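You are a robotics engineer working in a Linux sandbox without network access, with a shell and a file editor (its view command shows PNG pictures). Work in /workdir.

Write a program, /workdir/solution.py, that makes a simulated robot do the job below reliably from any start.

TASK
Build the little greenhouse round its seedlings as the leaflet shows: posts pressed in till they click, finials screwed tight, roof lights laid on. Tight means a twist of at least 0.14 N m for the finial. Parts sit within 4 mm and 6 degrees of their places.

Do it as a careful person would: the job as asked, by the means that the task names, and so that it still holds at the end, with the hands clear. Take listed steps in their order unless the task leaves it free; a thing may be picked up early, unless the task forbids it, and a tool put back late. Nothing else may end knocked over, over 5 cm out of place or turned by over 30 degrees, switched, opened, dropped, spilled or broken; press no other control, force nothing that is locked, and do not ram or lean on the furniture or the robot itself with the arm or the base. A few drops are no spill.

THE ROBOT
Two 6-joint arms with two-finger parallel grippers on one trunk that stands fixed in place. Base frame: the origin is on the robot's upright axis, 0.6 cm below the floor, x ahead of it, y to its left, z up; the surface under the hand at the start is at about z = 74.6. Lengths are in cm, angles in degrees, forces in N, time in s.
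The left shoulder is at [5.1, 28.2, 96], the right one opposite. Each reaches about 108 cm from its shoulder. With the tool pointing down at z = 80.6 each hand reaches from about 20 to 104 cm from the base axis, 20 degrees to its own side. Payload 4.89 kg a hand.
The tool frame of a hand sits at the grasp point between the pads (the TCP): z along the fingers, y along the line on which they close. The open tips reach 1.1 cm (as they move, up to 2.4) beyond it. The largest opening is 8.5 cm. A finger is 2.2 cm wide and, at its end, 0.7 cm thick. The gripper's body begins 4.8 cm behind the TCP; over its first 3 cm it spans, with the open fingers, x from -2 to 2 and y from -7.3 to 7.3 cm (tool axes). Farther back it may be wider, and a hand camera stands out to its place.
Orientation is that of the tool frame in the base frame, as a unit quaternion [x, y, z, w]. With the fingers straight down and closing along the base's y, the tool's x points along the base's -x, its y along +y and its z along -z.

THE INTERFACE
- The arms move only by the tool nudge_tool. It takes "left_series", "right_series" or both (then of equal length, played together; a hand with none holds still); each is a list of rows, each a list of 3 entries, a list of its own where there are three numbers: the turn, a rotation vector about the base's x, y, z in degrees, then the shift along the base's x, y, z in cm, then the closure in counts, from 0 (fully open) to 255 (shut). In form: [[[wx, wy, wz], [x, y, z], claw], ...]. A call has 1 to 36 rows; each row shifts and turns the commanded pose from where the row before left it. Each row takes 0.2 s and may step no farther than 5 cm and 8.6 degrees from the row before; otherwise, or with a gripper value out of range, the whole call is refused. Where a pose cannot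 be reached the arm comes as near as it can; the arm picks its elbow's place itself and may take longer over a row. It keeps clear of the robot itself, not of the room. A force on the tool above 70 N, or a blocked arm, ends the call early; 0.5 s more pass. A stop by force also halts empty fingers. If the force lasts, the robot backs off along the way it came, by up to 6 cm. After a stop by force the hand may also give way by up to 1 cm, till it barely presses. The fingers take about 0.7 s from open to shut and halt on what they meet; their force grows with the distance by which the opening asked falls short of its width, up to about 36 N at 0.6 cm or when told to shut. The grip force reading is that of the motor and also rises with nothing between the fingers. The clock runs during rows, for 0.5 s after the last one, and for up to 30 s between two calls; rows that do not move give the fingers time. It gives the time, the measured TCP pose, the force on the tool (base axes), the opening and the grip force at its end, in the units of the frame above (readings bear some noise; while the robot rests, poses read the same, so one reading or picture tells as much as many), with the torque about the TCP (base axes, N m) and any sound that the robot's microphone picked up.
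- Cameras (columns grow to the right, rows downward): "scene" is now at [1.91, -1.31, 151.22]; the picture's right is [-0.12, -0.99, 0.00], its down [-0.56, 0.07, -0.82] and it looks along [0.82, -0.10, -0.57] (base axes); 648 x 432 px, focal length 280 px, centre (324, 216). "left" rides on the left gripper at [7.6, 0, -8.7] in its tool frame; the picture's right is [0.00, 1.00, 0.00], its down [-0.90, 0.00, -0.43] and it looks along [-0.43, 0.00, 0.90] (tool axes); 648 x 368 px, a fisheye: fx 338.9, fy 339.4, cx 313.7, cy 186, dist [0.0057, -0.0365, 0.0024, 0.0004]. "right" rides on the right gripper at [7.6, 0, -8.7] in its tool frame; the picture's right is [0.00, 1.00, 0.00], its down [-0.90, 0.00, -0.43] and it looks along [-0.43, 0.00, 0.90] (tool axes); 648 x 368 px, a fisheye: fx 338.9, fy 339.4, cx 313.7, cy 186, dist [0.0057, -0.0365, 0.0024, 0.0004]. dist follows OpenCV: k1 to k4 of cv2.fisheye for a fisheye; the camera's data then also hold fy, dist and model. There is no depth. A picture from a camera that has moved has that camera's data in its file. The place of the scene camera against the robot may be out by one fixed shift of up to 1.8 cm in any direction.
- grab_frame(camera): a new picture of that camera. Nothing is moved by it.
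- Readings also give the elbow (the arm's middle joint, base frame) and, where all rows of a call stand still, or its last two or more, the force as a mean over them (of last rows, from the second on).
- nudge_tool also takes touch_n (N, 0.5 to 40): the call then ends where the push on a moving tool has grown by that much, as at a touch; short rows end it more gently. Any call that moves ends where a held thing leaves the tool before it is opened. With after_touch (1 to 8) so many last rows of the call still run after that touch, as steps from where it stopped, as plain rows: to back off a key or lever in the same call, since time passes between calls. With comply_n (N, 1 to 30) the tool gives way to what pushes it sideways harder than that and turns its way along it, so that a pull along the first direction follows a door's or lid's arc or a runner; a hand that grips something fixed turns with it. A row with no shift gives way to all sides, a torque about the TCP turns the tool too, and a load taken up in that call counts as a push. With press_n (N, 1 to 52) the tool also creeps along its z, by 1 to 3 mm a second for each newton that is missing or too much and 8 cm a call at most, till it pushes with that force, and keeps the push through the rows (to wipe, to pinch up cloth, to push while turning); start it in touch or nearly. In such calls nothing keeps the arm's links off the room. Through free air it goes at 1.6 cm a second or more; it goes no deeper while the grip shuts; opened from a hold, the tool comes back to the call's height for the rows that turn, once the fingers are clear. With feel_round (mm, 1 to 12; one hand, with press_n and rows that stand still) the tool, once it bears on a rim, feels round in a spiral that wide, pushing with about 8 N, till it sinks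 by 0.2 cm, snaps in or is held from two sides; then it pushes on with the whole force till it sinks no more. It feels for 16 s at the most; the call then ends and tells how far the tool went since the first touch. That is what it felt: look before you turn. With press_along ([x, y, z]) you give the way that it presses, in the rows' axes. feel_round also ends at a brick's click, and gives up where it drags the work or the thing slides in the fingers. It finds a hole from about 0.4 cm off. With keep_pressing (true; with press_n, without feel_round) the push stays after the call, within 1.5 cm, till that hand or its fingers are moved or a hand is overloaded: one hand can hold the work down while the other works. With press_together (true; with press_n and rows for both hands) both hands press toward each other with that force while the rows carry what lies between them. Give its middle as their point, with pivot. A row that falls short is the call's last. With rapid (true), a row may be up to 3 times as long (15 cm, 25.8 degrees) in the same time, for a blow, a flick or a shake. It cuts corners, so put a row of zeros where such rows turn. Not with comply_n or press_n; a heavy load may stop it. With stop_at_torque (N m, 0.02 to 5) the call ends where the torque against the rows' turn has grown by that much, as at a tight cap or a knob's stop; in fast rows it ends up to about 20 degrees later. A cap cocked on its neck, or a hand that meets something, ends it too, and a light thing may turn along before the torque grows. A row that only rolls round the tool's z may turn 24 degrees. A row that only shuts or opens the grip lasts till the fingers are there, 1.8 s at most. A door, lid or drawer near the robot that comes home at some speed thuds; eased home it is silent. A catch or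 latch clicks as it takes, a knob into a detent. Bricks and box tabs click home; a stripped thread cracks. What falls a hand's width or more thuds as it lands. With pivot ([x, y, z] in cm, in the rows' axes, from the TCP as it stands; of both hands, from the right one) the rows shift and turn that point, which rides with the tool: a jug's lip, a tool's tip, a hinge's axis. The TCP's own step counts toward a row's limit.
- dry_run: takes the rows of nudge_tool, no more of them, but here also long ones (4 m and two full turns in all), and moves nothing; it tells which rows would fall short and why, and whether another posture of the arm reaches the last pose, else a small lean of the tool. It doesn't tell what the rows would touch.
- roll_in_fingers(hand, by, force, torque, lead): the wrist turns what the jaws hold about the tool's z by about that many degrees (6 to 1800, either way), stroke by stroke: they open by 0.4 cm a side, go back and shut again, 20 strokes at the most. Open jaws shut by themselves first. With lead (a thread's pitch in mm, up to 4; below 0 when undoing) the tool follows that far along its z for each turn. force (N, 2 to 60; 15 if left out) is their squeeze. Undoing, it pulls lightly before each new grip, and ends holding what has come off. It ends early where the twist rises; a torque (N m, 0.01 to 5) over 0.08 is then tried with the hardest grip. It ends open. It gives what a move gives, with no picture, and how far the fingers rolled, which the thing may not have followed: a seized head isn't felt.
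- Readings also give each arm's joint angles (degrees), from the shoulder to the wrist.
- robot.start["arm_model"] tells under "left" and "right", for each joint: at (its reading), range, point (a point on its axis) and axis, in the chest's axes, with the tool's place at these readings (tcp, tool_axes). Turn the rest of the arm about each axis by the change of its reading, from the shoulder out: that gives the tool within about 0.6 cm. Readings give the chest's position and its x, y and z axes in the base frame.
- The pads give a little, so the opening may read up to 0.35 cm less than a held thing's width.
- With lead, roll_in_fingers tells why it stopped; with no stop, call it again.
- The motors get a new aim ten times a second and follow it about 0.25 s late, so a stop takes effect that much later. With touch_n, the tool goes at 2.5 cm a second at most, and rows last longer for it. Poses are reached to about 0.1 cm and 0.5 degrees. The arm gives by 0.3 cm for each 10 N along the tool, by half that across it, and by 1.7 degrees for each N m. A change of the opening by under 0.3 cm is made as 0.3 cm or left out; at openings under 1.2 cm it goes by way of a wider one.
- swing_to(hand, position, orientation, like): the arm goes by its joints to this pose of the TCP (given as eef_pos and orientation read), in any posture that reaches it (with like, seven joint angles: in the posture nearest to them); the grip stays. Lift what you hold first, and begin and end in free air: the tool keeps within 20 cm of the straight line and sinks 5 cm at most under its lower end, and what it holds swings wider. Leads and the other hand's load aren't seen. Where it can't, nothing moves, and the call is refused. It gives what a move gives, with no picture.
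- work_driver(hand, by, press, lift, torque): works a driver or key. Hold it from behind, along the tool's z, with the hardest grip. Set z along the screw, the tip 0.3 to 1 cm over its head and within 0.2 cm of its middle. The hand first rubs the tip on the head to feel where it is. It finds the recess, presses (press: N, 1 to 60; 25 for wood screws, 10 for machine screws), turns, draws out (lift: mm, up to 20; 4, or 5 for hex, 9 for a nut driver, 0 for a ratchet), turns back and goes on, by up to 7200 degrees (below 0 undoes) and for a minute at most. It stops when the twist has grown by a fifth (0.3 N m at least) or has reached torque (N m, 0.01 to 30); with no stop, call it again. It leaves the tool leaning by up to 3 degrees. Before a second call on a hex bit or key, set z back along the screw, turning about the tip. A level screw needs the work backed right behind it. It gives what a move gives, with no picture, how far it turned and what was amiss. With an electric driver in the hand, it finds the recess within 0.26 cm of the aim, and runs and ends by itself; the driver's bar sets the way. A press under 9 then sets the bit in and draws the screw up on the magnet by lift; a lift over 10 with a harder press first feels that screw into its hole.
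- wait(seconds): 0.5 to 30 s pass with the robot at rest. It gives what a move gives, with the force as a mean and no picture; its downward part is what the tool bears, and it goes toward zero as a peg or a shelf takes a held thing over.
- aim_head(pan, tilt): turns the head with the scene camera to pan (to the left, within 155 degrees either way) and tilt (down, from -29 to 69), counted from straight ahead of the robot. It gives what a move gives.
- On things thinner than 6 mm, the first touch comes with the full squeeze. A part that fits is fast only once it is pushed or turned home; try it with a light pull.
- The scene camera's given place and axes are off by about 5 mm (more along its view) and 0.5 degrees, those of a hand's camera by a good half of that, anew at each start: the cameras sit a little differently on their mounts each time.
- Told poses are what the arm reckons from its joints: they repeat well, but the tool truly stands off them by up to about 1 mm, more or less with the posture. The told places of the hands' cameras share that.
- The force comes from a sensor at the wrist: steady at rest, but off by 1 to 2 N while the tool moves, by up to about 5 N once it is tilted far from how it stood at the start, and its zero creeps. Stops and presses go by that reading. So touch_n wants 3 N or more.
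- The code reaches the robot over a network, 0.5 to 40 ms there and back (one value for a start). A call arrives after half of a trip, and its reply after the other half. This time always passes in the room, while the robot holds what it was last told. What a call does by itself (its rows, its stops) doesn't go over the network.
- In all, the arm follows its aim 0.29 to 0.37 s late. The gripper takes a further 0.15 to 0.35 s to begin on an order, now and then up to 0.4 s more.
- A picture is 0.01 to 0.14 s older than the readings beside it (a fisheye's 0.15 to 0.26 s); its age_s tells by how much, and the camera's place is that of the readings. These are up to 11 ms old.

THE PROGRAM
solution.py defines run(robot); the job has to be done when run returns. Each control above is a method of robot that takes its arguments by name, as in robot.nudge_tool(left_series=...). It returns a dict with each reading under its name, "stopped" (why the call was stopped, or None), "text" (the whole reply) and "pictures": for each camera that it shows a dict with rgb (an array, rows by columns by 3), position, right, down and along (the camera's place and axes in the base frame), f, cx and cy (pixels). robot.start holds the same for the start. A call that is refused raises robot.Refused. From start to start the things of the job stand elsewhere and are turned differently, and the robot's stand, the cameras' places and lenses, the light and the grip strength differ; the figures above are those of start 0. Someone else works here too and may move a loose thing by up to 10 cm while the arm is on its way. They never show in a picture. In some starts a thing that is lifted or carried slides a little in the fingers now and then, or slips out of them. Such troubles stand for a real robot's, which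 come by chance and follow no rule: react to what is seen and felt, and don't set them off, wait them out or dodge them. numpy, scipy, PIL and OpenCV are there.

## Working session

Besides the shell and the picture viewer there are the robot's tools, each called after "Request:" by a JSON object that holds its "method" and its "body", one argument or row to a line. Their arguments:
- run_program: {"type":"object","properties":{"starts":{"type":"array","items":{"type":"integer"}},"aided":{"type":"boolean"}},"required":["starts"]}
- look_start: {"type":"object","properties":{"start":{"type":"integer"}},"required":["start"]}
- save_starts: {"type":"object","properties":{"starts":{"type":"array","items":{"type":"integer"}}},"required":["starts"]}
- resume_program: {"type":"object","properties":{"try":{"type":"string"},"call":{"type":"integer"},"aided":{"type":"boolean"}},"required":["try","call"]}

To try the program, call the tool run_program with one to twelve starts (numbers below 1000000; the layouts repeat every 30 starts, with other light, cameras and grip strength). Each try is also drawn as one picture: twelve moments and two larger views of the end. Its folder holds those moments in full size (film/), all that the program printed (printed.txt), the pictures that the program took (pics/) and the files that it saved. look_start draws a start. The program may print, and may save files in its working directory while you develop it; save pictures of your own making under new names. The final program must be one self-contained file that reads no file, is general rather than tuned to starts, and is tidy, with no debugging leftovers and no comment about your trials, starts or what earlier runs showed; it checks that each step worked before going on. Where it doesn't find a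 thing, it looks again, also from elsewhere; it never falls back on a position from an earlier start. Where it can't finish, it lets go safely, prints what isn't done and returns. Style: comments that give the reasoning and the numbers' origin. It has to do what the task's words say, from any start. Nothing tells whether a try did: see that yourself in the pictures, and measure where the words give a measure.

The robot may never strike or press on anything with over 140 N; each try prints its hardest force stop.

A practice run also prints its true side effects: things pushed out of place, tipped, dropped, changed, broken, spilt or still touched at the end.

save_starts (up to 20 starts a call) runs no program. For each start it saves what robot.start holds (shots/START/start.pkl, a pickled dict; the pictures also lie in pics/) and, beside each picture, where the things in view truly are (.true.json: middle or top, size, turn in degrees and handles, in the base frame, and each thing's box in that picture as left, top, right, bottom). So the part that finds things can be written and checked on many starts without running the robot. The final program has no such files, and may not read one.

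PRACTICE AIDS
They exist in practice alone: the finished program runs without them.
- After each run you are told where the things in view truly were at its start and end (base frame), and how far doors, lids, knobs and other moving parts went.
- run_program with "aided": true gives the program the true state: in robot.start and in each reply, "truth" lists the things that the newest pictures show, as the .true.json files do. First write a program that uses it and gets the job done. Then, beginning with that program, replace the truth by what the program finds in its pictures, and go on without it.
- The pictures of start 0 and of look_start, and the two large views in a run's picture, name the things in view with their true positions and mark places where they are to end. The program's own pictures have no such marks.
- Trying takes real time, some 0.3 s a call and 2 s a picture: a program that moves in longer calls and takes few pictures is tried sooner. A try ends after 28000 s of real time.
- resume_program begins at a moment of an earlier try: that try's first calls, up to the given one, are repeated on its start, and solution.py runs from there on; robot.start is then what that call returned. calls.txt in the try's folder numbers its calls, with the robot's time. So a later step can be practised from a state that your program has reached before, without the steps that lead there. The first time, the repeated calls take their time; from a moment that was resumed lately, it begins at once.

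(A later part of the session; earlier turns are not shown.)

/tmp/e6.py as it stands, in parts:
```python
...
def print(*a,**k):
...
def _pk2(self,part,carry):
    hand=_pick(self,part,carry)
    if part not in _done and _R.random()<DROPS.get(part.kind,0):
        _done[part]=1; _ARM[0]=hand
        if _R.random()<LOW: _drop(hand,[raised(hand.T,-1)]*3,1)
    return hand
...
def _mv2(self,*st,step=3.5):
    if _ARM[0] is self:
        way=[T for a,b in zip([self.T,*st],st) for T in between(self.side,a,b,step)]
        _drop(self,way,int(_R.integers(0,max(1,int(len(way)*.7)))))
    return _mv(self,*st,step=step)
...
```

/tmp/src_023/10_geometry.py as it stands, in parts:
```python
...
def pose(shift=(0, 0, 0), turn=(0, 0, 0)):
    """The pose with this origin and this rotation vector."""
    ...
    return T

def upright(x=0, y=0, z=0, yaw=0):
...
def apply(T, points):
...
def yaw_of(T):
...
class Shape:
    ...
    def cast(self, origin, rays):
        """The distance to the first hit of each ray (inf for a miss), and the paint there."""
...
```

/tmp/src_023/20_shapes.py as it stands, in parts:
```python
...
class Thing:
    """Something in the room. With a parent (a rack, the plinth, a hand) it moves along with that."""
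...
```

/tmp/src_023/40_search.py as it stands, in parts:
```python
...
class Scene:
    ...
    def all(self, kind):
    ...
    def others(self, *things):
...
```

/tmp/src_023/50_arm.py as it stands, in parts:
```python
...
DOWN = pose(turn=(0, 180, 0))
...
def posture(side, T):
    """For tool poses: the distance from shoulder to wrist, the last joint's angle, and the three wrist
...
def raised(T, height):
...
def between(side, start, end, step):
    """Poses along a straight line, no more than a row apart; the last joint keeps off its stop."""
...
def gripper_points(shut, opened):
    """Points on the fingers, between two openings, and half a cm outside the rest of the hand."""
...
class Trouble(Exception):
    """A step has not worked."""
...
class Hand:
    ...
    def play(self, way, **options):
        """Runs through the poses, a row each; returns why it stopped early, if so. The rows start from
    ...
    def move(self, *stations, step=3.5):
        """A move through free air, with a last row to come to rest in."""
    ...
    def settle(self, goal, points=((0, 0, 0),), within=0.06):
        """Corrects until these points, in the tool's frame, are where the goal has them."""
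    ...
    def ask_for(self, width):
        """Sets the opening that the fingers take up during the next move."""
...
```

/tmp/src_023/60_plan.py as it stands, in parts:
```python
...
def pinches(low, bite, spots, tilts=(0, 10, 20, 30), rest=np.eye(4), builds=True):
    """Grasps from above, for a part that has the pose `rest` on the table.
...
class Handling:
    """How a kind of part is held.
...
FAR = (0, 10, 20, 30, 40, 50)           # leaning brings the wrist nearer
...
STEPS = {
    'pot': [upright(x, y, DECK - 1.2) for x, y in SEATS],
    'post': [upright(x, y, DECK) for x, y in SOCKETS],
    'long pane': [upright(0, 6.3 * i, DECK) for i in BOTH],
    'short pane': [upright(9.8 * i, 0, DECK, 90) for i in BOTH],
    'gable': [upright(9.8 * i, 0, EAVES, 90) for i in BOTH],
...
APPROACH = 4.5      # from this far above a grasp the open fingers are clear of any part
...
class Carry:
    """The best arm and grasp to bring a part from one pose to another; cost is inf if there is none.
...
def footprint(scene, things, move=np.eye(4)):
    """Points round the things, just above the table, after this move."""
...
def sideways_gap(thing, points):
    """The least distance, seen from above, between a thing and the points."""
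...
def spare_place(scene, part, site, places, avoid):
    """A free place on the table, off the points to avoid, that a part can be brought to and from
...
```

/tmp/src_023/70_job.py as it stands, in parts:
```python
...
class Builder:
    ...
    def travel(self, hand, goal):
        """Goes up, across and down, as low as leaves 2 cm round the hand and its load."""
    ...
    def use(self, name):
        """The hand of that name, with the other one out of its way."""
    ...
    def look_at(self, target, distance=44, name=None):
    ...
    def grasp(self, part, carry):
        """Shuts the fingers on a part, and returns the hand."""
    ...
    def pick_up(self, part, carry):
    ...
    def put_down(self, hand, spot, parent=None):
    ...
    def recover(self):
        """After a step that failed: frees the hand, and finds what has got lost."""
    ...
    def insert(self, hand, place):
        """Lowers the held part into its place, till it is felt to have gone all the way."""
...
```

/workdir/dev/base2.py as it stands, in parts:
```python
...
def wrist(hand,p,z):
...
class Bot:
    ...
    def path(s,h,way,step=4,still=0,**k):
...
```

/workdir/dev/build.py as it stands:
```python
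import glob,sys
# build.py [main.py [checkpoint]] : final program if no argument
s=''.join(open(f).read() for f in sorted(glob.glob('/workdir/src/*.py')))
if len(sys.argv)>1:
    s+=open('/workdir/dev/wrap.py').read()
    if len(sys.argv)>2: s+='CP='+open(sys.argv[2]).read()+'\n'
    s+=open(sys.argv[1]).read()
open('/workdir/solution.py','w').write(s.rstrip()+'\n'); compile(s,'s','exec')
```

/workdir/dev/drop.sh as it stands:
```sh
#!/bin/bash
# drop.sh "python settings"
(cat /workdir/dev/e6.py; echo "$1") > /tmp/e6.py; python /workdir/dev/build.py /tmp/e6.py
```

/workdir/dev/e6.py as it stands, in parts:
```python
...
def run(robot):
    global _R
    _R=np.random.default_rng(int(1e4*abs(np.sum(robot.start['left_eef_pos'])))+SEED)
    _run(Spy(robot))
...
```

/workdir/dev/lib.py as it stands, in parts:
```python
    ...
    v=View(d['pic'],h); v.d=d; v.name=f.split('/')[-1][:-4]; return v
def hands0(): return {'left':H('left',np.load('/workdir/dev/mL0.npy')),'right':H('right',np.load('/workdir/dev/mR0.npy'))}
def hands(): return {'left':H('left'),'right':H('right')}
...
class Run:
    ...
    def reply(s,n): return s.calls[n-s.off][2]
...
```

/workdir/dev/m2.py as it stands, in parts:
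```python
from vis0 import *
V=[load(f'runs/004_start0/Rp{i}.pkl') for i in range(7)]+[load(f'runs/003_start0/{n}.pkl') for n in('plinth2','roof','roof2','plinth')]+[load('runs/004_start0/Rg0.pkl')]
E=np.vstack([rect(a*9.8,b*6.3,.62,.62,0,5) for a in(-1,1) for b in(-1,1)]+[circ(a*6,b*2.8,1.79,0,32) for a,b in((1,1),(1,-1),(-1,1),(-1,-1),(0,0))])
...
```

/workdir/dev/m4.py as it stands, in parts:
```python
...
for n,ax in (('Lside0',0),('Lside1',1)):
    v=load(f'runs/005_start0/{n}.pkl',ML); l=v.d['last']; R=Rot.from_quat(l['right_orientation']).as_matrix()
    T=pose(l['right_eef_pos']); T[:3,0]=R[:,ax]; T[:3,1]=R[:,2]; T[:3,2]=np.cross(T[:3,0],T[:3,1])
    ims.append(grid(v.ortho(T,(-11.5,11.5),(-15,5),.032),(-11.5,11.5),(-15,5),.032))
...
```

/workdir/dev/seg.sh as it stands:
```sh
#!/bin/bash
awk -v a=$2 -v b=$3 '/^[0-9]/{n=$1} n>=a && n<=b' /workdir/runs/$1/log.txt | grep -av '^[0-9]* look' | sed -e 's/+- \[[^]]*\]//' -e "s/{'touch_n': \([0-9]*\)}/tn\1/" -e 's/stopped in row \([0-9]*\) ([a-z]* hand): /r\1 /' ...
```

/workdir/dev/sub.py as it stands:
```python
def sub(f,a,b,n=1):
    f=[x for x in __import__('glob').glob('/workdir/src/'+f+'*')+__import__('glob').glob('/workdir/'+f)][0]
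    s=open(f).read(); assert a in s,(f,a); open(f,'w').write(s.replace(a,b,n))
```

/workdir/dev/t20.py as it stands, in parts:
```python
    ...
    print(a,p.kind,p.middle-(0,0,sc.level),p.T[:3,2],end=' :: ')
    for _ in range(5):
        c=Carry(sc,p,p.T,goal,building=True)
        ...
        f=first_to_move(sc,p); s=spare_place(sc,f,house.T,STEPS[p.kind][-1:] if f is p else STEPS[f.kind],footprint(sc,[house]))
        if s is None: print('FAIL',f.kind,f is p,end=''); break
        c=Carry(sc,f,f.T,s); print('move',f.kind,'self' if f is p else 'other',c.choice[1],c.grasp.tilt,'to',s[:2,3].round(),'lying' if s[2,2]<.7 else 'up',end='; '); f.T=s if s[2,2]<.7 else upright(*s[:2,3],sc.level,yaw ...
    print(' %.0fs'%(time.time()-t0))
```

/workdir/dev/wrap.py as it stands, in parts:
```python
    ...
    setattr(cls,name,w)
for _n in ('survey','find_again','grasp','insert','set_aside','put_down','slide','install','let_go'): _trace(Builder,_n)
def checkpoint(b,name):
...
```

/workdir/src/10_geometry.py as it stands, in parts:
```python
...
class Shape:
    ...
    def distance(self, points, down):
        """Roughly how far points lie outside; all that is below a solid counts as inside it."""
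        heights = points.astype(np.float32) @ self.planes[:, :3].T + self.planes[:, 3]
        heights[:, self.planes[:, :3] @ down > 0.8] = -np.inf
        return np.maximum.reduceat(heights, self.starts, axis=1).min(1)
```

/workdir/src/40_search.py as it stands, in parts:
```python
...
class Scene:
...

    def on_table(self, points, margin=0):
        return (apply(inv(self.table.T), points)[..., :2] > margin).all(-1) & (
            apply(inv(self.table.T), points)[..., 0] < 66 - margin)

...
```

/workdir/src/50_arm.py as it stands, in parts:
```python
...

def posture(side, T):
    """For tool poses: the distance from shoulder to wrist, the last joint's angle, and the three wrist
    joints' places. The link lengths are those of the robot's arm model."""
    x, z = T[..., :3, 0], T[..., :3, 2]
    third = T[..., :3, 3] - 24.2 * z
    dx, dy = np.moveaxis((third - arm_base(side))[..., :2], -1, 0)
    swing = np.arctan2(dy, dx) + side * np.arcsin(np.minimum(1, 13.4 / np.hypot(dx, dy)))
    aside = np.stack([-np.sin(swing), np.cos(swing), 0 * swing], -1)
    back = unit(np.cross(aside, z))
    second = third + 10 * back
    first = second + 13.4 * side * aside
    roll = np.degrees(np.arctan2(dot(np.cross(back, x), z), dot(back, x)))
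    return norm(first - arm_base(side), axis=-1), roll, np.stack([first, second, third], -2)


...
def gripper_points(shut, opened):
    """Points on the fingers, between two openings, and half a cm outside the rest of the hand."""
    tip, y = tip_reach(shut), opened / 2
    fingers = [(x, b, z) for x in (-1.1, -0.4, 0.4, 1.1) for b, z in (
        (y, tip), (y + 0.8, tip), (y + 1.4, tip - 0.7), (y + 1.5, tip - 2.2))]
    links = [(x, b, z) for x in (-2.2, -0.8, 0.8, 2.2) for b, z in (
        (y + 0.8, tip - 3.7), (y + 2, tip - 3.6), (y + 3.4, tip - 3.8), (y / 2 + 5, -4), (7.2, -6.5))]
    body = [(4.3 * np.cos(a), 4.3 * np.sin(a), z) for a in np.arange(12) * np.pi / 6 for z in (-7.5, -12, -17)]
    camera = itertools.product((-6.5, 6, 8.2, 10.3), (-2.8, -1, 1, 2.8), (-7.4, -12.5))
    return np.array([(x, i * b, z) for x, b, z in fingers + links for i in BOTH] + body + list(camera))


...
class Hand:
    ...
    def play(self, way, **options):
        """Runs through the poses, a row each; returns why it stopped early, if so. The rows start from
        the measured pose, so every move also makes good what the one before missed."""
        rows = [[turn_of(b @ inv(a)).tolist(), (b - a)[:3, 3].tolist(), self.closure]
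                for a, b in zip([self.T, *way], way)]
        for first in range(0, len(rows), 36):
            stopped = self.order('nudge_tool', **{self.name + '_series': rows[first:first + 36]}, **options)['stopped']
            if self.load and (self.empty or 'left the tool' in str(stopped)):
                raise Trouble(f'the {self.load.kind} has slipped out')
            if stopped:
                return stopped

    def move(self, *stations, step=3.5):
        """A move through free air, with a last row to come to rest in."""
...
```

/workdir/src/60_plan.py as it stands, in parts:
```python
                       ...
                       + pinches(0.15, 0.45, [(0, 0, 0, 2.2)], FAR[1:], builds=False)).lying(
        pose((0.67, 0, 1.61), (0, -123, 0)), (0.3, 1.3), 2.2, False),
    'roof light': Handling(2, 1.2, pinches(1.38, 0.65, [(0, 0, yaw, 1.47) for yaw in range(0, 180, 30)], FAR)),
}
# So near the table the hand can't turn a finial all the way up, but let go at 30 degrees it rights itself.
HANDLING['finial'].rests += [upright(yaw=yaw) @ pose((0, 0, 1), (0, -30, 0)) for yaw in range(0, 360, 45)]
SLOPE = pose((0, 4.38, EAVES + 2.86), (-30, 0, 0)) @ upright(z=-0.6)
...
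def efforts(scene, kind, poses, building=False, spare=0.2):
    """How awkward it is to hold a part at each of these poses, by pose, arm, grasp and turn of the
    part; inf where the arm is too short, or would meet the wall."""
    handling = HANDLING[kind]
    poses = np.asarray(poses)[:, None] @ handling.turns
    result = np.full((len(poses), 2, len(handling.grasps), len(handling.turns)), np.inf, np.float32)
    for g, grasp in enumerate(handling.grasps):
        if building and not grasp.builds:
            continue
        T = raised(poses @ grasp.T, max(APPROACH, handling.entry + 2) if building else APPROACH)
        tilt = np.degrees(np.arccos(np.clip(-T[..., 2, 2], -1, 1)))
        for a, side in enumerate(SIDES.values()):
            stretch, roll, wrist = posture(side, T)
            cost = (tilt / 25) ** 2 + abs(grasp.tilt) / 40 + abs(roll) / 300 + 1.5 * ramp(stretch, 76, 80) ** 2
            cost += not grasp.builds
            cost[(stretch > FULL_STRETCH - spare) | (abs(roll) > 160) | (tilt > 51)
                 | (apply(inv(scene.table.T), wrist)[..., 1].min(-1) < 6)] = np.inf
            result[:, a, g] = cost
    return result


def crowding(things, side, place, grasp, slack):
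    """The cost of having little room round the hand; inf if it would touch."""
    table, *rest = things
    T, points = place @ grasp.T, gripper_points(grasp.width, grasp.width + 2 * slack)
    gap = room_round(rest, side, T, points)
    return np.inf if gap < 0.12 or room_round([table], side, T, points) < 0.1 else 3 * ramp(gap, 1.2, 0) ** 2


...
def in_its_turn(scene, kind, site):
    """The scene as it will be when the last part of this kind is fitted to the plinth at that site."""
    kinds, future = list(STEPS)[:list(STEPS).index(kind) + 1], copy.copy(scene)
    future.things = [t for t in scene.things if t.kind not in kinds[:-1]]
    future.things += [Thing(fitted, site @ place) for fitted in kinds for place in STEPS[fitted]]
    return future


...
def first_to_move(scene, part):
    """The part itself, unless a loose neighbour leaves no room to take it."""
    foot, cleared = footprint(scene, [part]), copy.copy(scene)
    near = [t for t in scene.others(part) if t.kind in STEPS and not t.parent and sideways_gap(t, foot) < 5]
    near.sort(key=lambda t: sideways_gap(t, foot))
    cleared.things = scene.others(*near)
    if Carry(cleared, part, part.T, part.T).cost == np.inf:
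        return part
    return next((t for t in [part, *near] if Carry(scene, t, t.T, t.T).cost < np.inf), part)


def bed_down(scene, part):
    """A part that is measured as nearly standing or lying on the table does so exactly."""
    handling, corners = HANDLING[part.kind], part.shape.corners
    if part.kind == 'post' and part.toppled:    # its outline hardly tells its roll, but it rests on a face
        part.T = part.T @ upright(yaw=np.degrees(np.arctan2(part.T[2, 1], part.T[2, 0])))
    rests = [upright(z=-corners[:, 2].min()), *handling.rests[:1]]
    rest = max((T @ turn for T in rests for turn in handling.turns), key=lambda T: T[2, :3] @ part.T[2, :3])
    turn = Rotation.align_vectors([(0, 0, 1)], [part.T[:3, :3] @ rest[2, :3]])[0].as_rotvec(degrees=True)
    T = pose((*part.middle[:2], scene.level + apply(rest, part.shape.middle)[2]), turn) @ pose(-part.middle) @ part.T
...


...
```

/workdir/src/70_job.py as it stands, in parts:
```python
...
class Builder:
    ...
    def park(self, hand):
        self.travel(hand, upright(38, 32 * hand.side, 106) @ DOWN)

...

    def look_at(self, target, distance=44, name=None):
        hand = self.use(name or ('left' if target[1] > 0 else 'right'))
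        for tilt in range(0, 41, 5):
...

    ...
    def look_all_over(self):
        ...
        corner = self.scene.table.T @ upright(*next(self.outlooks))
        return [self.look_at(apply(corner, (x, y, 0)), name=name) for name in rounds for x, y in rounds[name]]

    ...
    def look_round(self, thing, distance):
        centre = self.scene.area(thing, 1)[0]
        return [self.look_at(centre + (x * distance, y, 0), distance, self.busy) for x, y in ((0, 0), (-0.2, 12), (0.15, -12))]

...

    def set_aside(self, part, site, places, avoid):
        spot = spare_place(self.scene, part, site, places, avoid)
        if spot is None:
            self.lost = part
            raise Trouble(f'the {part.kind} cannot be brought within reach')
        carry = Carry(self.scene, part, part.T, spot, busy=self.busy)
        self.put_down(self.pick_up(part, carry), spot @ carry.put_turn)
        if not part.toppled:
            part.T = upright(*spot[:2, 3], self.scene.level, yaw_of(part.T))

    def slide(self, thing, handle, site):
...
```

```bash
cd /workdir && dev/seg.sh 022_start136 219 231 170 | head -30; dev/seg.sh 022_start134 279 296 150| head -40; python dev/vm.py 022_start134:293:z 022_start134:295:z 022_start134:303:z 022_start134:305:z 022_start134:307:z 022_start134:312:z 022_start136:221:z 022_start136:224:z 022_start136:207:z; cp view/m.png view/a.png; python dev/vm.py 022_start136:224 022_start134:295
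```

```text
 fit 215 finial [0.31 -0.07 0. 0. 0. 0. ] 0.57/0.52 of 168
seek finial 0.84617186 0.573527944467576
ends 3.596509542475208 355
 fit 215 finial [-0.1 -0.13 0. 0. 0. -6.32] 0.59/0.57 of 193
 fit 215 finial [-0.09 -0.13 0. 0. 0. -6.61] 0.59/0.56 of 193
!! FOUND finial [58.86 26.71 0.85] tilt 123
>> install finial [-9.8 0. 18.1]|0
>> set_aside finial[60.01 26.48 75.13] 
>> grasp finial[60.01 26.48 75.13] right tilt -50 cost 12.9
220 r 25 [-6.59 12.01 -5.56] 147 p [60.01 23.8 85.73] F [0.0 -1.0 -2.4] w 3.63 right hand out of reach approached as far as the arm can: row 18 (row 18: the arm would mee
 fit 221 finial [0.07 -0.01 0. -0.06 -0.04 0.14] 0.64/0.69 of 37
 fit 221 finial [0.07 0. 0. -0.69 -0.68 1.59] 0.71/0.70 of 37
222 r 7 [-1.65 3.01 -5. ] 147 p [60.03 23.79 85.73] F [0.1 -1.0 -2.4] w 3.63 right hand out of reach approached as far as the arm can: row 1 (row 1: the arm would meet th
 fit 223 finial [-0. 0.02 0. -0.04 -0.01 0.11] 0.67/0.72 of 37
 fit 223 finial [0.01 0.04 0. -0.51 0.11 1.38] 0.75/0.75 of 36
224 r 7 [-1.67 3.04 -5.01] 147 p [60.03 23.79 85.73] F [0.1 -0.9 -2.5] w 3.63 right hand out of reach approached as far as the arm can: row 1 (row 1: the arm would meet t
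225 r 26 [-1.67 3.04 -9.51] 147 tn4 p [60.02 23.79 85.73] F [0.1 -1.1 -2.3] w 3.63 right hand out of reach approached as far as the arm can: row 1 (row 1: the arm would m
226 r 6 [-1.66 3.04 -9.51] 147 p [60.02 23.79 85.73] F [0.4 -1.1 -2.3] w 3.63 right hand out of reach approached as far as the arm can: row 1 (row 1: the arm would meet t
227 r 6 [-1.66 3.04 -9.51] 147 p [60.03 23.79 85.73] F [0.2 -0.9 -2.4] w 3.63 right hand out of reach approached as far as the arm can: row 1 (row 1: the arm would meet t
228 r 6 [-1.67 3.04 -9.51] 147 p [60.03 23.79 85.73] F [0.2 -0.9 -2.6] w 3.63 right hand out of reach approached as far as the arm can: row 1 (row 1: the arm would meet t
229 r 6 [-1.67 3.04 -9.51] 147 p [60.03 23.79 85.73] F [0.4 -1.1 -2.6] w 3.63 right hand out of reach approached as far as the arm can: row 1 (row 1: the arm would meet t
230 r 3 [0. 0. 4.] 147 p [60.01 23.77 86.85] F [-0.2 -0.7 -2.8] w 3.63 right hand out of reach approached as far as the arm can: row 1 (row 1: the arm would meet the othe
!! the arm meets something on its way to the finial; trying again
>> find_again finial[60.08 26.49 75.13]
231 r 19 [-9.81 2.94 19.74] 0 p [60.02 23.77 86.85] F [-0.3 -0.7 -2.8] w 8.53 right hand out of reach approached as far as the arm can: row 2 (row 2: the arm would meet t
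279 l 14 [-5.58 12.1 -10.28] 147 p [71.5 29.8 86.69] F [0.4 0.3 0.5] w 3.56
 fit 280 finial [0.13 -0.05 0. -0.11 0.01 0.24] 0.47/0.46 of 46
 fit 280 finial [0.08 0.19 0. -1.7 0.26 4.49] 0.56/0.52 of 46
281 l 3 [0.19 -0.05 -3.53] 147 p [71.71 29.77 83.22] F [0.5 0.1 0.9] w 3.56
 fit 282 finial [0.06 -0.05 0. -0.09 0.02 0.28] 0.46/0.45 of 34
 fit 282 finial [0.1 -0.02 0. -0.45 -0.49 2.11] 0.49/0.44 of 34
283 l 2 [0.05 -0.07 -0.06] 147 p [71.79 29.69 83.09] F [0.6 0.0 0.9] w 3.56
284 l 12 [-0.03 0.01 -4.43] 147 tn4 p [71.81 29.68 78.65] F [0.7 0.5 0.7] w 3.56
285 l 1 [0. 0. 0.] 255 p [71.81 29.68 78.7] F [1.0 -0.2 1.6] w 2.04
286 l 5 [0. 0. 4.5] 255 p [71.78 29.7 83.12] F [1.2 0.3 -0.2] w 2.04
>> put_down [65.85 30.65 76.32]|-178
287 l 6 [-6.84 0.91 -1.42] 255 p [64.99 30.57 81.75] F [1.1 0.1 0.2] w 2.04
288 l 1 [-0.05 0.04 -0.55] 255 p [64.88 30.59 81.23] F [0.9 -0.1 0.1] w 2.04
289 l 5 [0.06 0.02 -2.03] 255 tn4 p [64.97 30.62 79.16] F [0.9 0.3 0.3] w 2.04
290 l 7 [-0.03 -0.01 -0.96] 255 tn4 p [64.95 30.6 78.71] F [1.0 0.4 0.9] w 2.04 r6 TOUCH
>> let_go 
291 l 1 [0. 0. 0.] 164 p [64.95 30.6 78.71] F [1.0 0.3 0.6] w 3.0
292 l 4 [0. 0. 4.5] 164 p [64.97 30.59 83.19] F [1.2 -0.2 -0.2] w 3.0
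>> set_aside finial[65.85 30.65 76.32] 
>> grasp finial[65.85 30.65 76.32] right tilt -50 cost 12.6
293 l 14 [-26.97 1.41 22.81] 164 p [38.0 32.0 105.94] F [0.6 -0.2 0.3] w 3.0
294 r 34 [26.22 62.48 -20.66] 147 p [64.21 30.73 85.29] F [1.1 2.6 -0.3] w 3.68
 fit 295 finial [0.06 0.26 0. -0. -0.15 0.02] 0.28/0.25 of 65
 fit 295 finial [0.04 0.3 0. -0.36 -1.18 0.93] 0.36/0.25 of 65
!! the finial is not where it was; trying again
>> find_again finial[65.85 30.65 76.32]
296 r 26 [-13.87 -0.12 20.46] 0 p [63.7 30.7 86.09] F [1.1 2.8 -0.7] w 8.52 right hand out of reach approached as far as the arm can: row 3 (row 3: th
```

View /workdir/view/a.png

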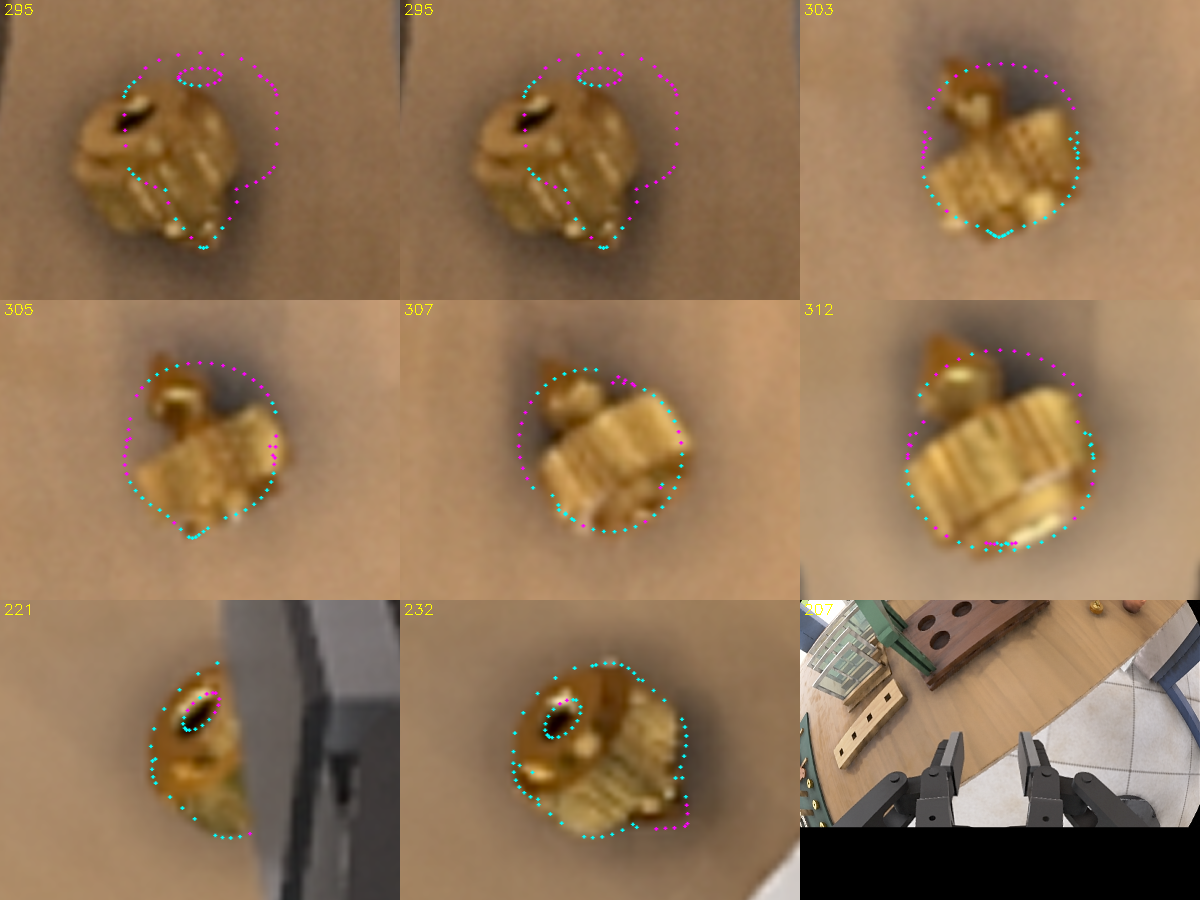

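View /workdir/view/m.png

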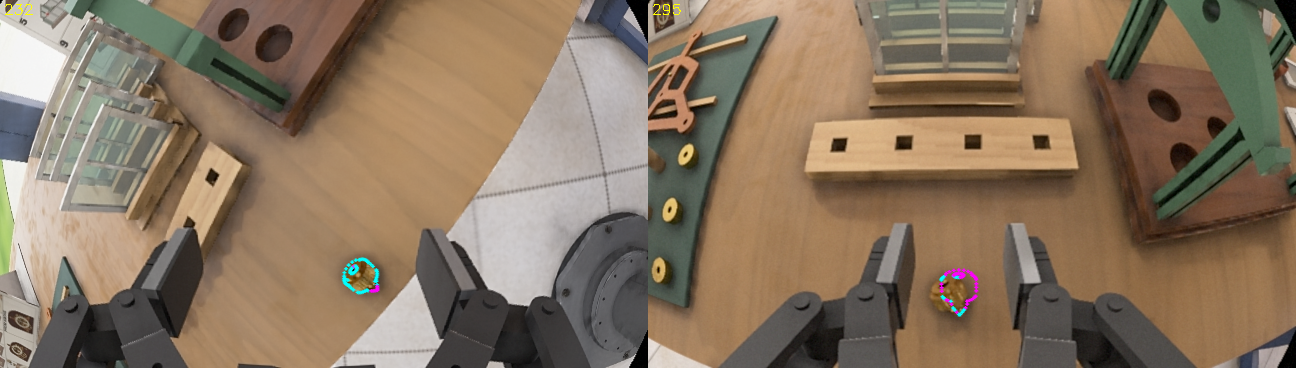

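```bash
cd /workdir && grep -c "out of reach" runs/023_*/log.txt runs/020_*/log.txt runs/019_*/log.txt runs/021_*/log.txt runs/018_*/log.txt | grep -v ":0"; grep -h "out of reach" runs/023_*/log.txt runs/020_*/log.txt | cut -c1-330 | head; grep -oh "(row [0-9]*: [a-z][^)]*" runs/0{18,19,2}*/log.txt | sed 's/[0-9]\+//g' | sort | uniq -c; cat > /tmp/a.py <<'E'
import sys; sys.path.insert(0,'/workdir/dev')
from lib import *
for name,n in (('022_start136',220),('022_start134',296),('022_start134',294)):
    r=Run(name); l=r.reply(n); T=pose(l['right_eef_pos'],Rotation.from_quat(l['right_orientation']).as_rotvec(degrees=True))
    print(posture(-1,T)[2],l['left_eef_pos'],l['stopped'],[x for x in l['text'].split('\n') if 'reach' in x])
E
python /tmp/a.py
```

```text
runs/023_start168/log.txt:1
runs/019_start17/log.txt:1
runs/019_start8/log.txt:1
runs/021_start121/log.txt:5
runs/021_start134/log.txt:1
413 nudge r 8 [-11.7   11.99  -0.65] 0  t 661.9 p [49.37, 27.9, 107.68] F [8.9, -7.1, -0.7] T [0.66, 0.7, 0.71] w 8.51 right hand out of reach, approached as far as the arm can: row 6 (row 6: the arm would meet the other arm; short by 2.2 cm and 1.0 degrees)
     70 (row : the arm would meet the other arm; short by . cm and . degrees
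[[ 49.875  10.834 101.487]
 [ 39.567  19.395 101.487]
 [ 45.563  26.615 104.939]] [38.06, 31.93, 105.91] None ['right hand out of reach, approached as far as the arm can: row 18 (row 18: the arm would meet the other arm; short by 0.5 cm and 5.0 degrees)']
[[ 51.045  15.494  96.042]
 [ 40.496  23.758  96.042]
 [ 45.458  30.091 101.981]] [38.02, 32.01, 105.94] None ['right hand out of reach, approached as far as the arm can: row 3 (row 3: the arm would meet the other arm; short by 1.1 cm and 8.0 degrees)']
[[ 51.3    15.583  94.727]
 [ 40.769  23.868  94.727]
 [ 45.668  30.096 100.828]] [38.02, 32.02, 105.94] None []
```

```bash
cd /workdir
cat > /tmp/e.py <<'E'
import sys; sys.path.insert(0,'/workdir/dev')
from sub import sub
sub('10','''        heights = points.astype(np.float32) @ self.planes[:, :3].T + self.planes[:, 3]
''','''        # A pane counts as thick as a post, or it would pass between the points that stand for the hand.
        padding = max(0, 0.9 - self.corners[:, 1].max()) * abs(self.planes[:, 1])
        heights = points.astype(np.float32) @ self.planes[:, :3].T + self.planes[:, 3] - padding
''')
sub('50','''    body = [(4.3 * np.cos(a), 4.3 * np.sin(a), z) for a in np.arange(12) * np.pi / 6 for z in (-7.5, -12, -17)]
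    camera = itertools.product((-6.5, 6, 8.2, 10.3), (-2.8, -1, 1, 2.8), (-7.4, -12.5))
''','''    body = [(4.3 * np.cos(a), 4.3 * np.sin(a), z) for a in np.arange(16) * np.pi / 8 for z in (-7.5, -12, -17)]
    camera = itertools.product((-6.5, -4.8, 4.9, 6.7, 8.5, 10.3), (-2.8, -0.9, 0.9, 2.8), (-7.4, -12.5))
''')
sub('50','''def posture(side, T):''','''def parked(side):
    """Where a hand waits while the other one works."""
    return upright(38, 32 * side, 106) @ DOWN


def posture(side, T):''')
sub('50','''        if stopped:
            raise Trouble(stopped)

    def feel''','''        if stopped or norm((self.T - way[-1])[:3, 3]) > 3:
            raise Trouble(stopped or 'the arm falls short')

    def feel''')
sub('40','''    def on_table(self''','''    def without(self, *things):
        rest = copy.copy(self)
        rest.things = self.others(*things)
        return rest

    def on_table(self''')
sub('60','''pose((0.67, 0, 1.61), (0, -123, 0)), (0.3, 1.3), 2.2, False),''','''pose((0.67, 0, 1.61), (0, -123, 0)), (0.3, 0.75), 2.2, False),     # 0.75 clears the plinth's foot''')
sub('60','''range(0, 180, 30)], FAR)),
}''','''range(0, 180, 30)], FAR)),
    # Not a part, but the spot on one where the tips of the shut fingers are set to drag it.
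    'spot': Handling(24, 0, pinches(0.2, 0, [(0, 0, 0, 0)], FAR)),
}''')
sub('60','''inf where the arm is too short, or would meet the wall."""''','''inf where the arm is too short, or would meet the wall or the other hand."""''')
sub('60','''                 | (apply(inv(scene.table.T), wrist)[..., 1].min(-1) < 6)] = np.inf''',
'''                 | (apply(inv(scene.table.T), wrist)[..., 1].min(-1) < 6)
                 | (norm(wrist[..., :2] - parked(-side)[:2, 3], axis=-1).min(-1) < 17)] = np.inf''')
sub('60','''gripper_points(grasp.width, grasp.width + 2 * slack)''','''gripper_points(grasp.width, grasp.width and grasp.width + 2 * slack)''')
sub('60','''    kinds, future = list(STEPS)[:list(STEPS).index(kind) + 1], copy.copy(scene)
    future.things = [t for t in scene.things if t.kind not in kinds[:-1]]
''','''    kinds = list(STEPS)[:list(STEPS).index(kind) + 1]
    future = scene.without(*[t for t in scene.things if t.kind in kinds[:-1]])
''')
sub('60','''    foot, cleared = footprint(scene, [part]), copy.copy(scene)
''','''    foot = footprint(scene, [part])
''')
sub('60','''    cleared.things = scene.others(*near)
    if Carry(cleared, part, part.T, part.T).cost == np.inf:''','''    if Carry(scene.without(*near), part, part.T, part.T).cost == np.inf:''')
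sub('60','''def bed_down(scene, part):''','''def drag_for(scene, part):
    """The arm, and its first and last pose, to drag a part by its top to where it lies more freely."""
    rest, above = scene.without(part), part.middle + (0, 0, 20)
    top = upright(*above[:2], above[2] - min(20, *cast([part], above, np.array([[0, 0, -1]]))[0]))

    def room(shift):
        feet = [footprint(scene, [part], pose(share * shift)) for share in (0.15, 0.5, 1)]
        free = [min(sideways_gap(t, foot) for t in rest.things[1:]) for foot in feet]
        return min(free) + free[-1] / 3 - 100 * (not scene.on_table(feet[-1], 2).all())

    shift = max((apply(upright(yaw=yaw), (length, 0, 0)) for yaw in range(0, 360, 15) for length in (2.5, 5)), key=room)
    carry = Carry(rest, Thing('spot', top, shape=part.shape), top, pose(shift) @ top, slide=True)
    if carry.choice:
        start = top @ carry.take_turn @ carry.grasp.T
        return carry.arm, start, pose(shift) @ start


def bed_down(scene, part):''')
sub('70','''        self.travel(hand, upright(38, 32 * hand.side, 106) @ DOWN)''','''        self.travel(hand, parked(hand.side))''')
sub('70','''        hand = self.use(name or ('left' if target[1] > 0 else 'right'))''','''        hand = self.use(name)''')
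sub('70','''    def look_at(self, target, distance=44, name=None):''','''    def look_at(self, target, distance, name):''')
sub('70','''self.look_at(apply(corner, (x, y, 0)), name=name)''','''self.look_at(apply(corner, (x, y, 0)), 44, name)''')
sub('70','''        return [self.look_at(centre + (x * distance, y, 0), distance, self.busy) for''','''        name = 'left' if centre[1] > 0 else 'right'
        return [self.look_at(centre + (x * distance, y, 0), distance, name) for''')
sub('70','''    def set_aside(self, part, site, places, avoid):
        spot = spare_place(self.scene, part, site, places, avoid)
        if spot is None:
            self.lost = part
            raise Trouble(f'the {part.kind} cannot be brought within reach')
        carry = Carry(self.scene, part, part.T, spot, busy=self.busy)
        self.put_down(self.pick_up(part, carry), spot @ carry.put_turn)
        if not part.toppled:
            part.T = upright(*spot[:2, 3], self.scene.level, yaw_of(part.T))
''','''    def drag(self, part):
        """Draws a fallen part out of a spot where the fingers don't fit beside it."""
        self.lost = part
        plan = part.toppled and drag_for(self.scene, part)
        if not plan:
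            raise Trouble(f'the {part.kind} cannot be brought within reach')
        arm, start, end = plan
        hand = self.use(arm)
        hand.ask_for(0)
        self.travel(hand, raised(start, 3))
        hand.settle(raised(start, 1.5), within=0.1)
        hand.feel(raised(start, -0.8))
        hand.play(between(hand.side, hand.T, end @ inv(start) @ hand.T, 0.3), press_n=4, press_along=[0, 0, -1])
        hand.move(raised(hand.T, APPROACH), step=1.5)

    def set_aside(self, part, site, places, avoid):
        spot, fallen = spare_place(self.scene, part, site, places, avoid), part.toppled
        if spot is None:
            self.drag(part)
        else:
            carry = Carry(self.scene, part, part.T, spot, busy=self.busy)
            self.put_down(self.pick_up(part, carry), spot @ carry.put_turn)
            if not part.toppled:
                part.T = upright(*spot[:2, 3], self.scene.level, yaw_of(part.T))
        if fallen:      # it may have rolled, or fallen over again
            self.lost = part
            self.recover()
''')
E
python /tmp/e.py && python - <<'E'
f='/workdir/dev/t20.py'; s=open(f).read()
s=s.replace("""        if s is None: print('FAIL',f.kind,f is p,end=''); break
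""","""        if s is None:
            d=f.toppled and drag_for(sc,f)
            if not d: print('FAIL',f.kind,f is p,end=''); break
            print('drag',d[0],(d[2]-d[1])[:2,3].round(1),'tilt %.0f'%np.degrees(np.arccos(-d[1][2,2]*.99999)),end='; '); f.T=d[2]@inv(d[1])@f.T; continue
""").replace('range(5)','range(7)')
open(f,'w').write(s)
f='/workdir/dev/wrap.py'; s=open(f).read()
s=s.replace("'install','let_go')","'install','let_go','drag')")
open(f,'w').write(s)
E
dev/tq.sh 019 | cut -c1-900;  dev/tq.sh 021 | cut -c1-900; python dev/t20.py 023_start167:295 023_start154:532 023_start154:511
```

```text
== 10
22:aside|33:DROP beam|49:FOUND beam [64.1 -45.2 0.5 ] tilt 0 true 0|49:aside|63:aside|73:DROP gable|83:FOUND gable [64.4 6.7 3.3 ] tilt 0 true 0|83:aside|123:ins|145:ins|167:ins|190:ins|210:ins|235:DROP gable|245:FOUND gable [72.7 12.4 3.3 ] tilt 0 true 0|253:ins|279:ins|303:ins|324:finial gone|336:FOUND finial [64.0 18.9 1.2] tilt 0|344:ins|345:DROP finial|373:FOUND finial [63.4 -0.4 1.2] tilt 0|373:a finial is not seen|445:a finial is not seen; giving up|445:SKIPPED finial 1|454:ins|455:DROP light|471:FOUND light [87.6 -32.7 1.4 ] tilt 0 true 4|479:ins|499:DROP light|509:FOUND light [82.0 -45.6 1.4 ] tilt 0 true 0|517:ins|531:END|
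== 11
22:aside|32:DROP beam|48:FOUND beam [72.9 -24.8 0.5 ] tilt 0 true 0|48:aside|63:aside|102:ins|125:ins|147:ins|169:ins|192:ins|213:ins|238:ins|259:ins|287:ins|288:DROP finial|304:FOUND finial [82.1 34.5 1.2] tilt 0|304:aside|311:arm meets something on its way to finial|317:aside|341:ins|365:ins|366:DROP light|382:FOUND light [92.7 -13.7 1.4 ] tilt 0 true 0|391:ins|414:DROP light|424:FOUND light [87.0 -30.3 1.4 ] tilt 0 true 0|432:ins|444:END|
== 13
48:DROP post|58:FOUND post [77.0 0.7 6.5 ] tilt 1 true 0|66:ins|88:ins|111:ins|132:ins|133:DROP post|149:FOUND post [68.3 -4.9 0.9 ] tilt 90 true 90|159:ins|189:ins|212:ins|246:gable does not sit right|252:FOUND gable [69.0 -13.3 16.2] tilt 5 true 5|262:ins|280:gable does not sit right|286:FOUND gable [69.1 -13.3 16.3] tilt 6 true 5|294:ins|295:DROP gable|322:FOUND gable [69.2 -13.1 16.3] tilt 5 true 0|322:a gable is not seen|376:a gable is not seen; giving up|376:SKIPPED gable 1|384:ins|385:DROP beam|401:FOUND beam [60.2 -12.7 0.5 ] tilt 0 true 0|410:ins|430:beam does not sit right|442:FOUND beam [76.6 -15.5 11.5] tilt 35 true 33|446:beam gone|476:beam gone; giving up|476:SKIPPED beam 1|484:ins|485:DROP finial|501:FOUND finial [65.0 -51.8 1.2] tilt 0|510:ins|523:finial does not screw tight|538:FOUND finial [98.7 -32.6 1.2] tilt 0|538:aside|556:finial gone|568:aside|590:ins|594:plinth go
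== 17
22:aside|37:aside|46:DROP gable|56:FOUND gable [66.8 -15.4 3.3 ] tilt 0 true 0|56:aside|95:ins|96:DROP post|112:FOUND post [88.9 -11.4 0.9 ] tilt 90 true 0|112:aside|135:ins|159:ins|179:ins|200:ins|223:ins|246:ins|247:DROP gable|263:FOUND gable [68.3 1.3 4.6] tilt 3 true 3|273:ins|298:fingers have missed beam|310:FOUND beam [67.6 -2.9 0.5 ] tilt 0 true 0|318:ins|319:DROP beam|335:FOUND beam [62.6 -1.3 0.5 ] tilt 0 true 0|343:ins|371:ins|394:ins|407:finial does not screw tight|433:FOUND finial [73.0 -13.0 1.2] tilt 0|433:a finial is not seen|445:aside|467:ins|494:DROP light|504:FOUND light [81.0 -51.4 1.4 ] tilt 0 true 0|512:ins|513:DROP light|523:FOUND light [93.2 -51.4 1.4 ] tilt 0 true 0|531:ins|551:ins|565:END|
== 2
22:aside|32:DROP beam|42:FOUND beam [62.4 -16.9 0.5 ] tilt 0 true 0|42:aside|51:fingers have missed beam|63:aside|78:aside|116:ins|117:DROP post|133:FOUND post [74.2 -5.0 3.5] tilt 89 true 0|141:ins|164:ins|183:ins|206:ins|207:DROP post|223:FOUND post [75.1 27.2 2.7 ] tilt 89 true 0|231:ins|250:ins|271:ins|296:ins|320:ins|321:DROP finial|331:FOUND finial [94.8 -25.3 1.2] tilt 0|339:ins|340:DROP finial|350:FOUND finial [67.2 -18.2 1.2] tilt 0|358:ins|373:finial does not screw tight|405:FOUND finial [68.0 19.2 1.2] tilt 0|414:ins|424:finial does not screw tight|439:FOUND finial [88.1 -2.3 1.2] tilt 0|448:ins|506:finial does not screw tight|532:FOUND finial [82.9 -4.0 1.2] tilt 0|532:a finial is not seen; giving up|532:SKIPPED finial 1|532:aside|532:finial NOREACH|562:finial NOREACH; giving up|571:ins|572:DROP light|594:FOUND light [80.6 -31.5 4.0] tilt 17 true 18|602:ins|621:ins|622:DROP l
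== 4
22:aside|32:DROP beam|42:FOUND beam [68.1 -5.4 0.5 ] tilt 0 true 0|42:aside|56:aside|96:ins|117:ins|137:ins|157:ins|158:DROP post|174:FOUND post [71.0 18.1 0.9 ] tilt 90 true 90|174:aside|189:aside|203:aside|220:stopped in row 3 (left hand): force on tool passed its limit at 73 N (readings are from after stop); commanded pose is now measured one|232:arm meets something on its way to post|258:arm meets something on its way to post; giving up|258:SKIPPED post 1|267:ins|268:DROP gable|284:FOUND gable [65.8 1.9 2.3] tilt 110 true 0|284:aside|284:gable NOREACH|308:gable NOREACH; giving up|308:SKIPPED gable 1|318:DROP gable|328:FOUND gable [69.1 42.6 3.3 ] tilt 0 true 0|336:ins|354:gable does not sit right|366:FOUND gable [71.8 19.2 2.3] tilt 88 true 89|366:aside|367:stopped in row 15 (left hand): force on tool passed its limit at 80 N (readings are from after stop); commanded pose is now meas
== 7
22:aside|33:DROP beam|49:FOUND beam [80.8 -42.4 1.8] tilt 11 true 0|49:aside|49:beam NOREACH|73:beam NOREACH; giving up|73:Not finished, since beam NOREACH. Still to be fitted: 4 x post, 2 x gable, 1 x beam, 2 x finial, 2 x light.|
== 8
22:aside|31:DROP gable|41:FOUND gable [68.6 41.3 3.3 ] tilt 0 true 90|41:aside|43:gable gone|49:aside|57:aside|71:aside|110:ins|130:ins|151:ins|171:ins|184:aside|198:aside|205:arm meets something on its way to gable|211:FOUND gable [83.0 42.1 1.0] tilt 89 true 90|211:aside|226:aside|264:ins|265:DROP gable|275:FOUND gable [66.0 20.6 3.3 ] tilt 0 true 5|283:ins|308:ins|331:ins|332:DROP beam|342:FOUND beam [66.1 5.7 0.5 ] tilt 0 true 0|350:ins|374:ins|375:DROP finial|385:FOUND finial [66.9 -28.1 1.2] tilt 0|394:ins|411:aside|421:DROP finial|431:FOUND finial [94.0 15.5 1.2] tilt 0|431:aside|453:ins|477:ins|478:DROP light|494:FOUND light [84.7 -30.2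 1.4 ] tilt 0 true 180|496:light has moved|500:light gone|516:ins|517:DROP light|533:FOUND light [102.7 -32.1 1.4 ] tilt 0 true 0|541:ins|559:light gone|565:FOUND light [84.7 -30.2 1.4 ] tilt 0 true 180|572:arm meets something on its way to light|6
== 121
46:ins|67:ins|68:DROP post|84:FOUND post [74.8 21.6 7.6] tilt 1 true 0|93:ins|114:ins|135:ins|155:ins|179:ins|206:ins|233:DROP finial|249:FOUND finial [67.5 28.2 0.8] tilt 123|249:aside|265:aside|280:aside|288:finial has slipped out|297:aside|320:fingers have missed finial|360:finial gone|375:fingers have missed finial; giving up|375:SKIPPED finial 1|386:DROP finial|402:FOUND finial [90.0 -9.3 1.4 ] tilt 0|402:aside|427:ins|429:finial has slid in fingers|438:finial gone|444:FOUND finial [74.0 -14.4 1.4 ] tilt 0|452:ins|458:finial has slid in fingers|473:ins|475:finial has slid in fingers|484:finial gone; giving up|484:SKIPPED finial 1|484:END|
== 125
31:ins|54:ins|76:ins|77:DROP post|93:FOUND post [78.0 31.0 0.9 ] tilt 90 true 0|101:ins|122:ins|144:ins|166:ins|187:ins|214:DROP finial|230:FOUND finial [64.1 13.4 1.4 ] tilt 0|238:ins|240:finial has slid in fingers|255:ins|257:finial has slid in fingers|272:ins|286:finial has fallen off|311:FOUND finial [78.9 -14.1 19.7] tilt 0|311:a finial is not seen|341:aside|356:aside|358:finial gone; giving up|358:SKIPPED finial 1|358:aside|367:DROP finial|377:FOUND finial [77.2 -20.2 1.4 ] tilt 0|377:aside|400:ins|413:END|
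== 134
46:ins|67:ins|87:ins|108:ins|109:DROP post|125:FOUND post [72.2 21.0 6. ] tilt 0 true 0|133:ins|154:ins|179:ins|203:ins|226:finial gone|238:FOUND finial [64.9 11.9 1.4 ] tilt 0|249:DROP finial|259:FOUND finial [72.1 29.6 1.4 ] tilt 0|269:DROP finial|279:FOUND finial [67.5 11.5 1.4 ] tilt 0|279:aside|279:finial NOREACH|291:finial NOREACH; giving up|291:SKIPPED finial 1|321:END|
== 135
22:aside|37:aside|47:DROP finial|63:FOUND finial [74.1 -9.7 1.4 ] tilt 0|63:aside|63:finial NOREACH|83:arm meets something on its way to finial|95:finial NOREACH; giving up|95:Not finished, since finial NOREACH. Still to be fitted: 4 x post, 2 x gable, 1 x beam, 2 x finial.|
== 136
30:ins|52:ins|72:ins|93:ins|113:ins|135:ins|159:ins|182:DROP finial|198:FOUND finial [61.4 26.7 1.4 ] tilt 0|208:DROP finial|218:FOUND finial [68.9 -6.2 1.4 ] tilt 0|226:ins|247:ins|262:END|
== 139
22:aside|63:ins|83:ins|84:DROP post|100:FOUND post [72.3 11.0 2.5 ] tilt 69 true 0|108:ins|132:ins|153:ins|174:ins|198:ins|222:ins|250:DROP finial|260:FOUND finial [83.1 40.5 1.4 ] tilt 0|268:ins|270:finial has slid in fingers|285:ins|287:finial has slid in fingers|302:ins|304:finial has slid in fingers|319:ins|321:finial has slid in fingers|336:ins|338:finial has slid in fingers; giving up|338:Not finished, since finial has slid in fingers. Still to be fitted: 2 x finial.|
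023_start167:295 post [72.396  3.154  0.9  ] [-0.166 -0.986  0.   ] :: drag left [-2.5  4.3] tilt 0; BUILD left -40 9.8 2s
023_start154:532 finial [71.534  9.066  1.403] [0. 0. 1.] :: FAIL finial True 1s
023_start154:511 finial [70.449  9.447  1.403] [0. 0. 1.] :: move finial self 3 30 to [67. 15.] up; BUILD right 0 2.1 3s
```

```bash
cd /workdir && python dev/t31.py 0:0 1:1 2:2 3:3 4:4 5:5 6:6 7:7 8:8 9:9 > /tmp/p1 2>&1 & cd /workdir; python dev/t31.py 10:10 11:11 12:12 13:13 14:14 15:15 16:16 17:17 18:18 19:19 > /tmp/p2 2>&1; wait; cat /tmp/p1 /tmp/p2; cat /tmp/x.txt
```

```text
== 0:0 site (-2,6|90) 1 rack (-1,0|20) 0 gap 3.3 17s
== 1:1 site (-2,2|15) 0 early finial 0.8>3.9  rack (-3,-1|-0) 0 gap 1.8 relay beam 8s
== 2:2 site (-14,2|0) 2 rack (0,0|-50) 0 gap 1.9 rack (0,0|0) 0 gap 1.9 18s
== 3:3 site (-8,4|-15) 1 relay finial 11s
== 4:4 site (-12,0|-30) 2 early finial 0.7>4.2  rack (0,0|20) 0 gap 0.3 21s
== 5:5 site (0,0|0) 0 early beam 1.1>5.6  early finial 0.9>7.5  6s
== 6:6 site (-10,4|15) 1 rack (0,0|20) 0 gap 1.6 relay finial 11s
== 7:7 site (-12,2|0) 2 rack (0,0|-60) 0 gap 1.6 rack (0,0|0) 0 gap 1.6 18s
== 8:8 site (-6,8|15) 1 early finial 4.5>7.8  relay beam relay roof light 15s
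== 9:9 site (0,0|0) 0 early finial 0.7>4.2  early finial 6.4>12.7  rack (0,0|20) 0 gap 1.2 6s
== 10:10 site (-10,2|-0) 2 early finial 0.7>3.9  rack (1,1|50) 0 gap 1.5 rack (-1,1|-0) 0 gap 1.1 23s
== 11:11 site (-16,6|-15) 2 early finial 0.7>5.0  rack (-1,0|20) 0 gap 0.0 27s
== 12:12 site (-10,0|-0) 3 rack (0,0|20) 0 gap 1.8 19s
== 13:13 site (-4,-2|-15) 0 rack (1,0|40) 0 gap 1.2 rack (-1,-2|-10) 0 gap 1.0 16s
== 14:14 site (-2,2|-15) 0 early beam 1.1>4.5  4s
== 15:15 site (-14,-2|0) 2 rack (0,0|10) 0 gap 2.2 13s
== 16:16 site (0,0|-0) 0 3s
== 17:17 site (-6,4|75) 2 rack (-1,0|-50) 0 gap 1.1 rack (-2,-2|-10) 0 gap 0.6 16s
== 18:18 site (-10,2|-0) 1 rack (-2,1|20) 0 gap 1.1 9s
== 19:19 site (-10,4|30) 1 early finial 0.8>7.7  rack (-1,0|20) 0 gap 1.5 12s
SEED=3; LOW=0; DROPS={'finial':1,'post':.12}; SKIP=('post','gable','beam','finial'); ONLY=True
def _pk3(self,part,carry):
    hand=_pk2(self,part,carry)
    if _ARM[0] is hand and part.kind=='finial':
        _ARM[0]=None; T=min([raised(hand.T,1)@pose(turn=(0,a,0)) for a in (-48,48)],key=lambda T:posture(hand.side,T)[0]+100*(T[2,2]>-.5))
        if room_round(self.scene.others(part),hand.side,T,gripper_points(2.2,3.5))>.3: _mv(hand,T)
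        _drop(hand,[hand.T]*3,1)
    return hand
Builder.pick_up=_pk3
```

```bash
cd /workdir && sed -i 's/_drop(self,way,int(_R.integers(0,max(1,int(len(way)\*.7)))))/_drop(self,way+way[-1:]*8,int(_R.integers(2,8)))/; s/_drop(hand,\[raised(hand.T,-1)\]\*3,1)/_drop(hand,[raised(hand.T,-.5)]*3,1)/' dev/e6.py && grep -n "_drop(" dev/e6.py && dev/drop.sh "SEED=5; LOW=.2; DROPS={'post':1}; SKIP=('pot','post'); ONLY=True"
```

```text
24:        if _R.random()<LOW: _drop(hand,[raised(hand.T,-.5)]*3,1)
27:def _drop(hand,way,k):
37:        _drop(self,way+way[-1:]*8,int(_R.integers(2,8)))
```

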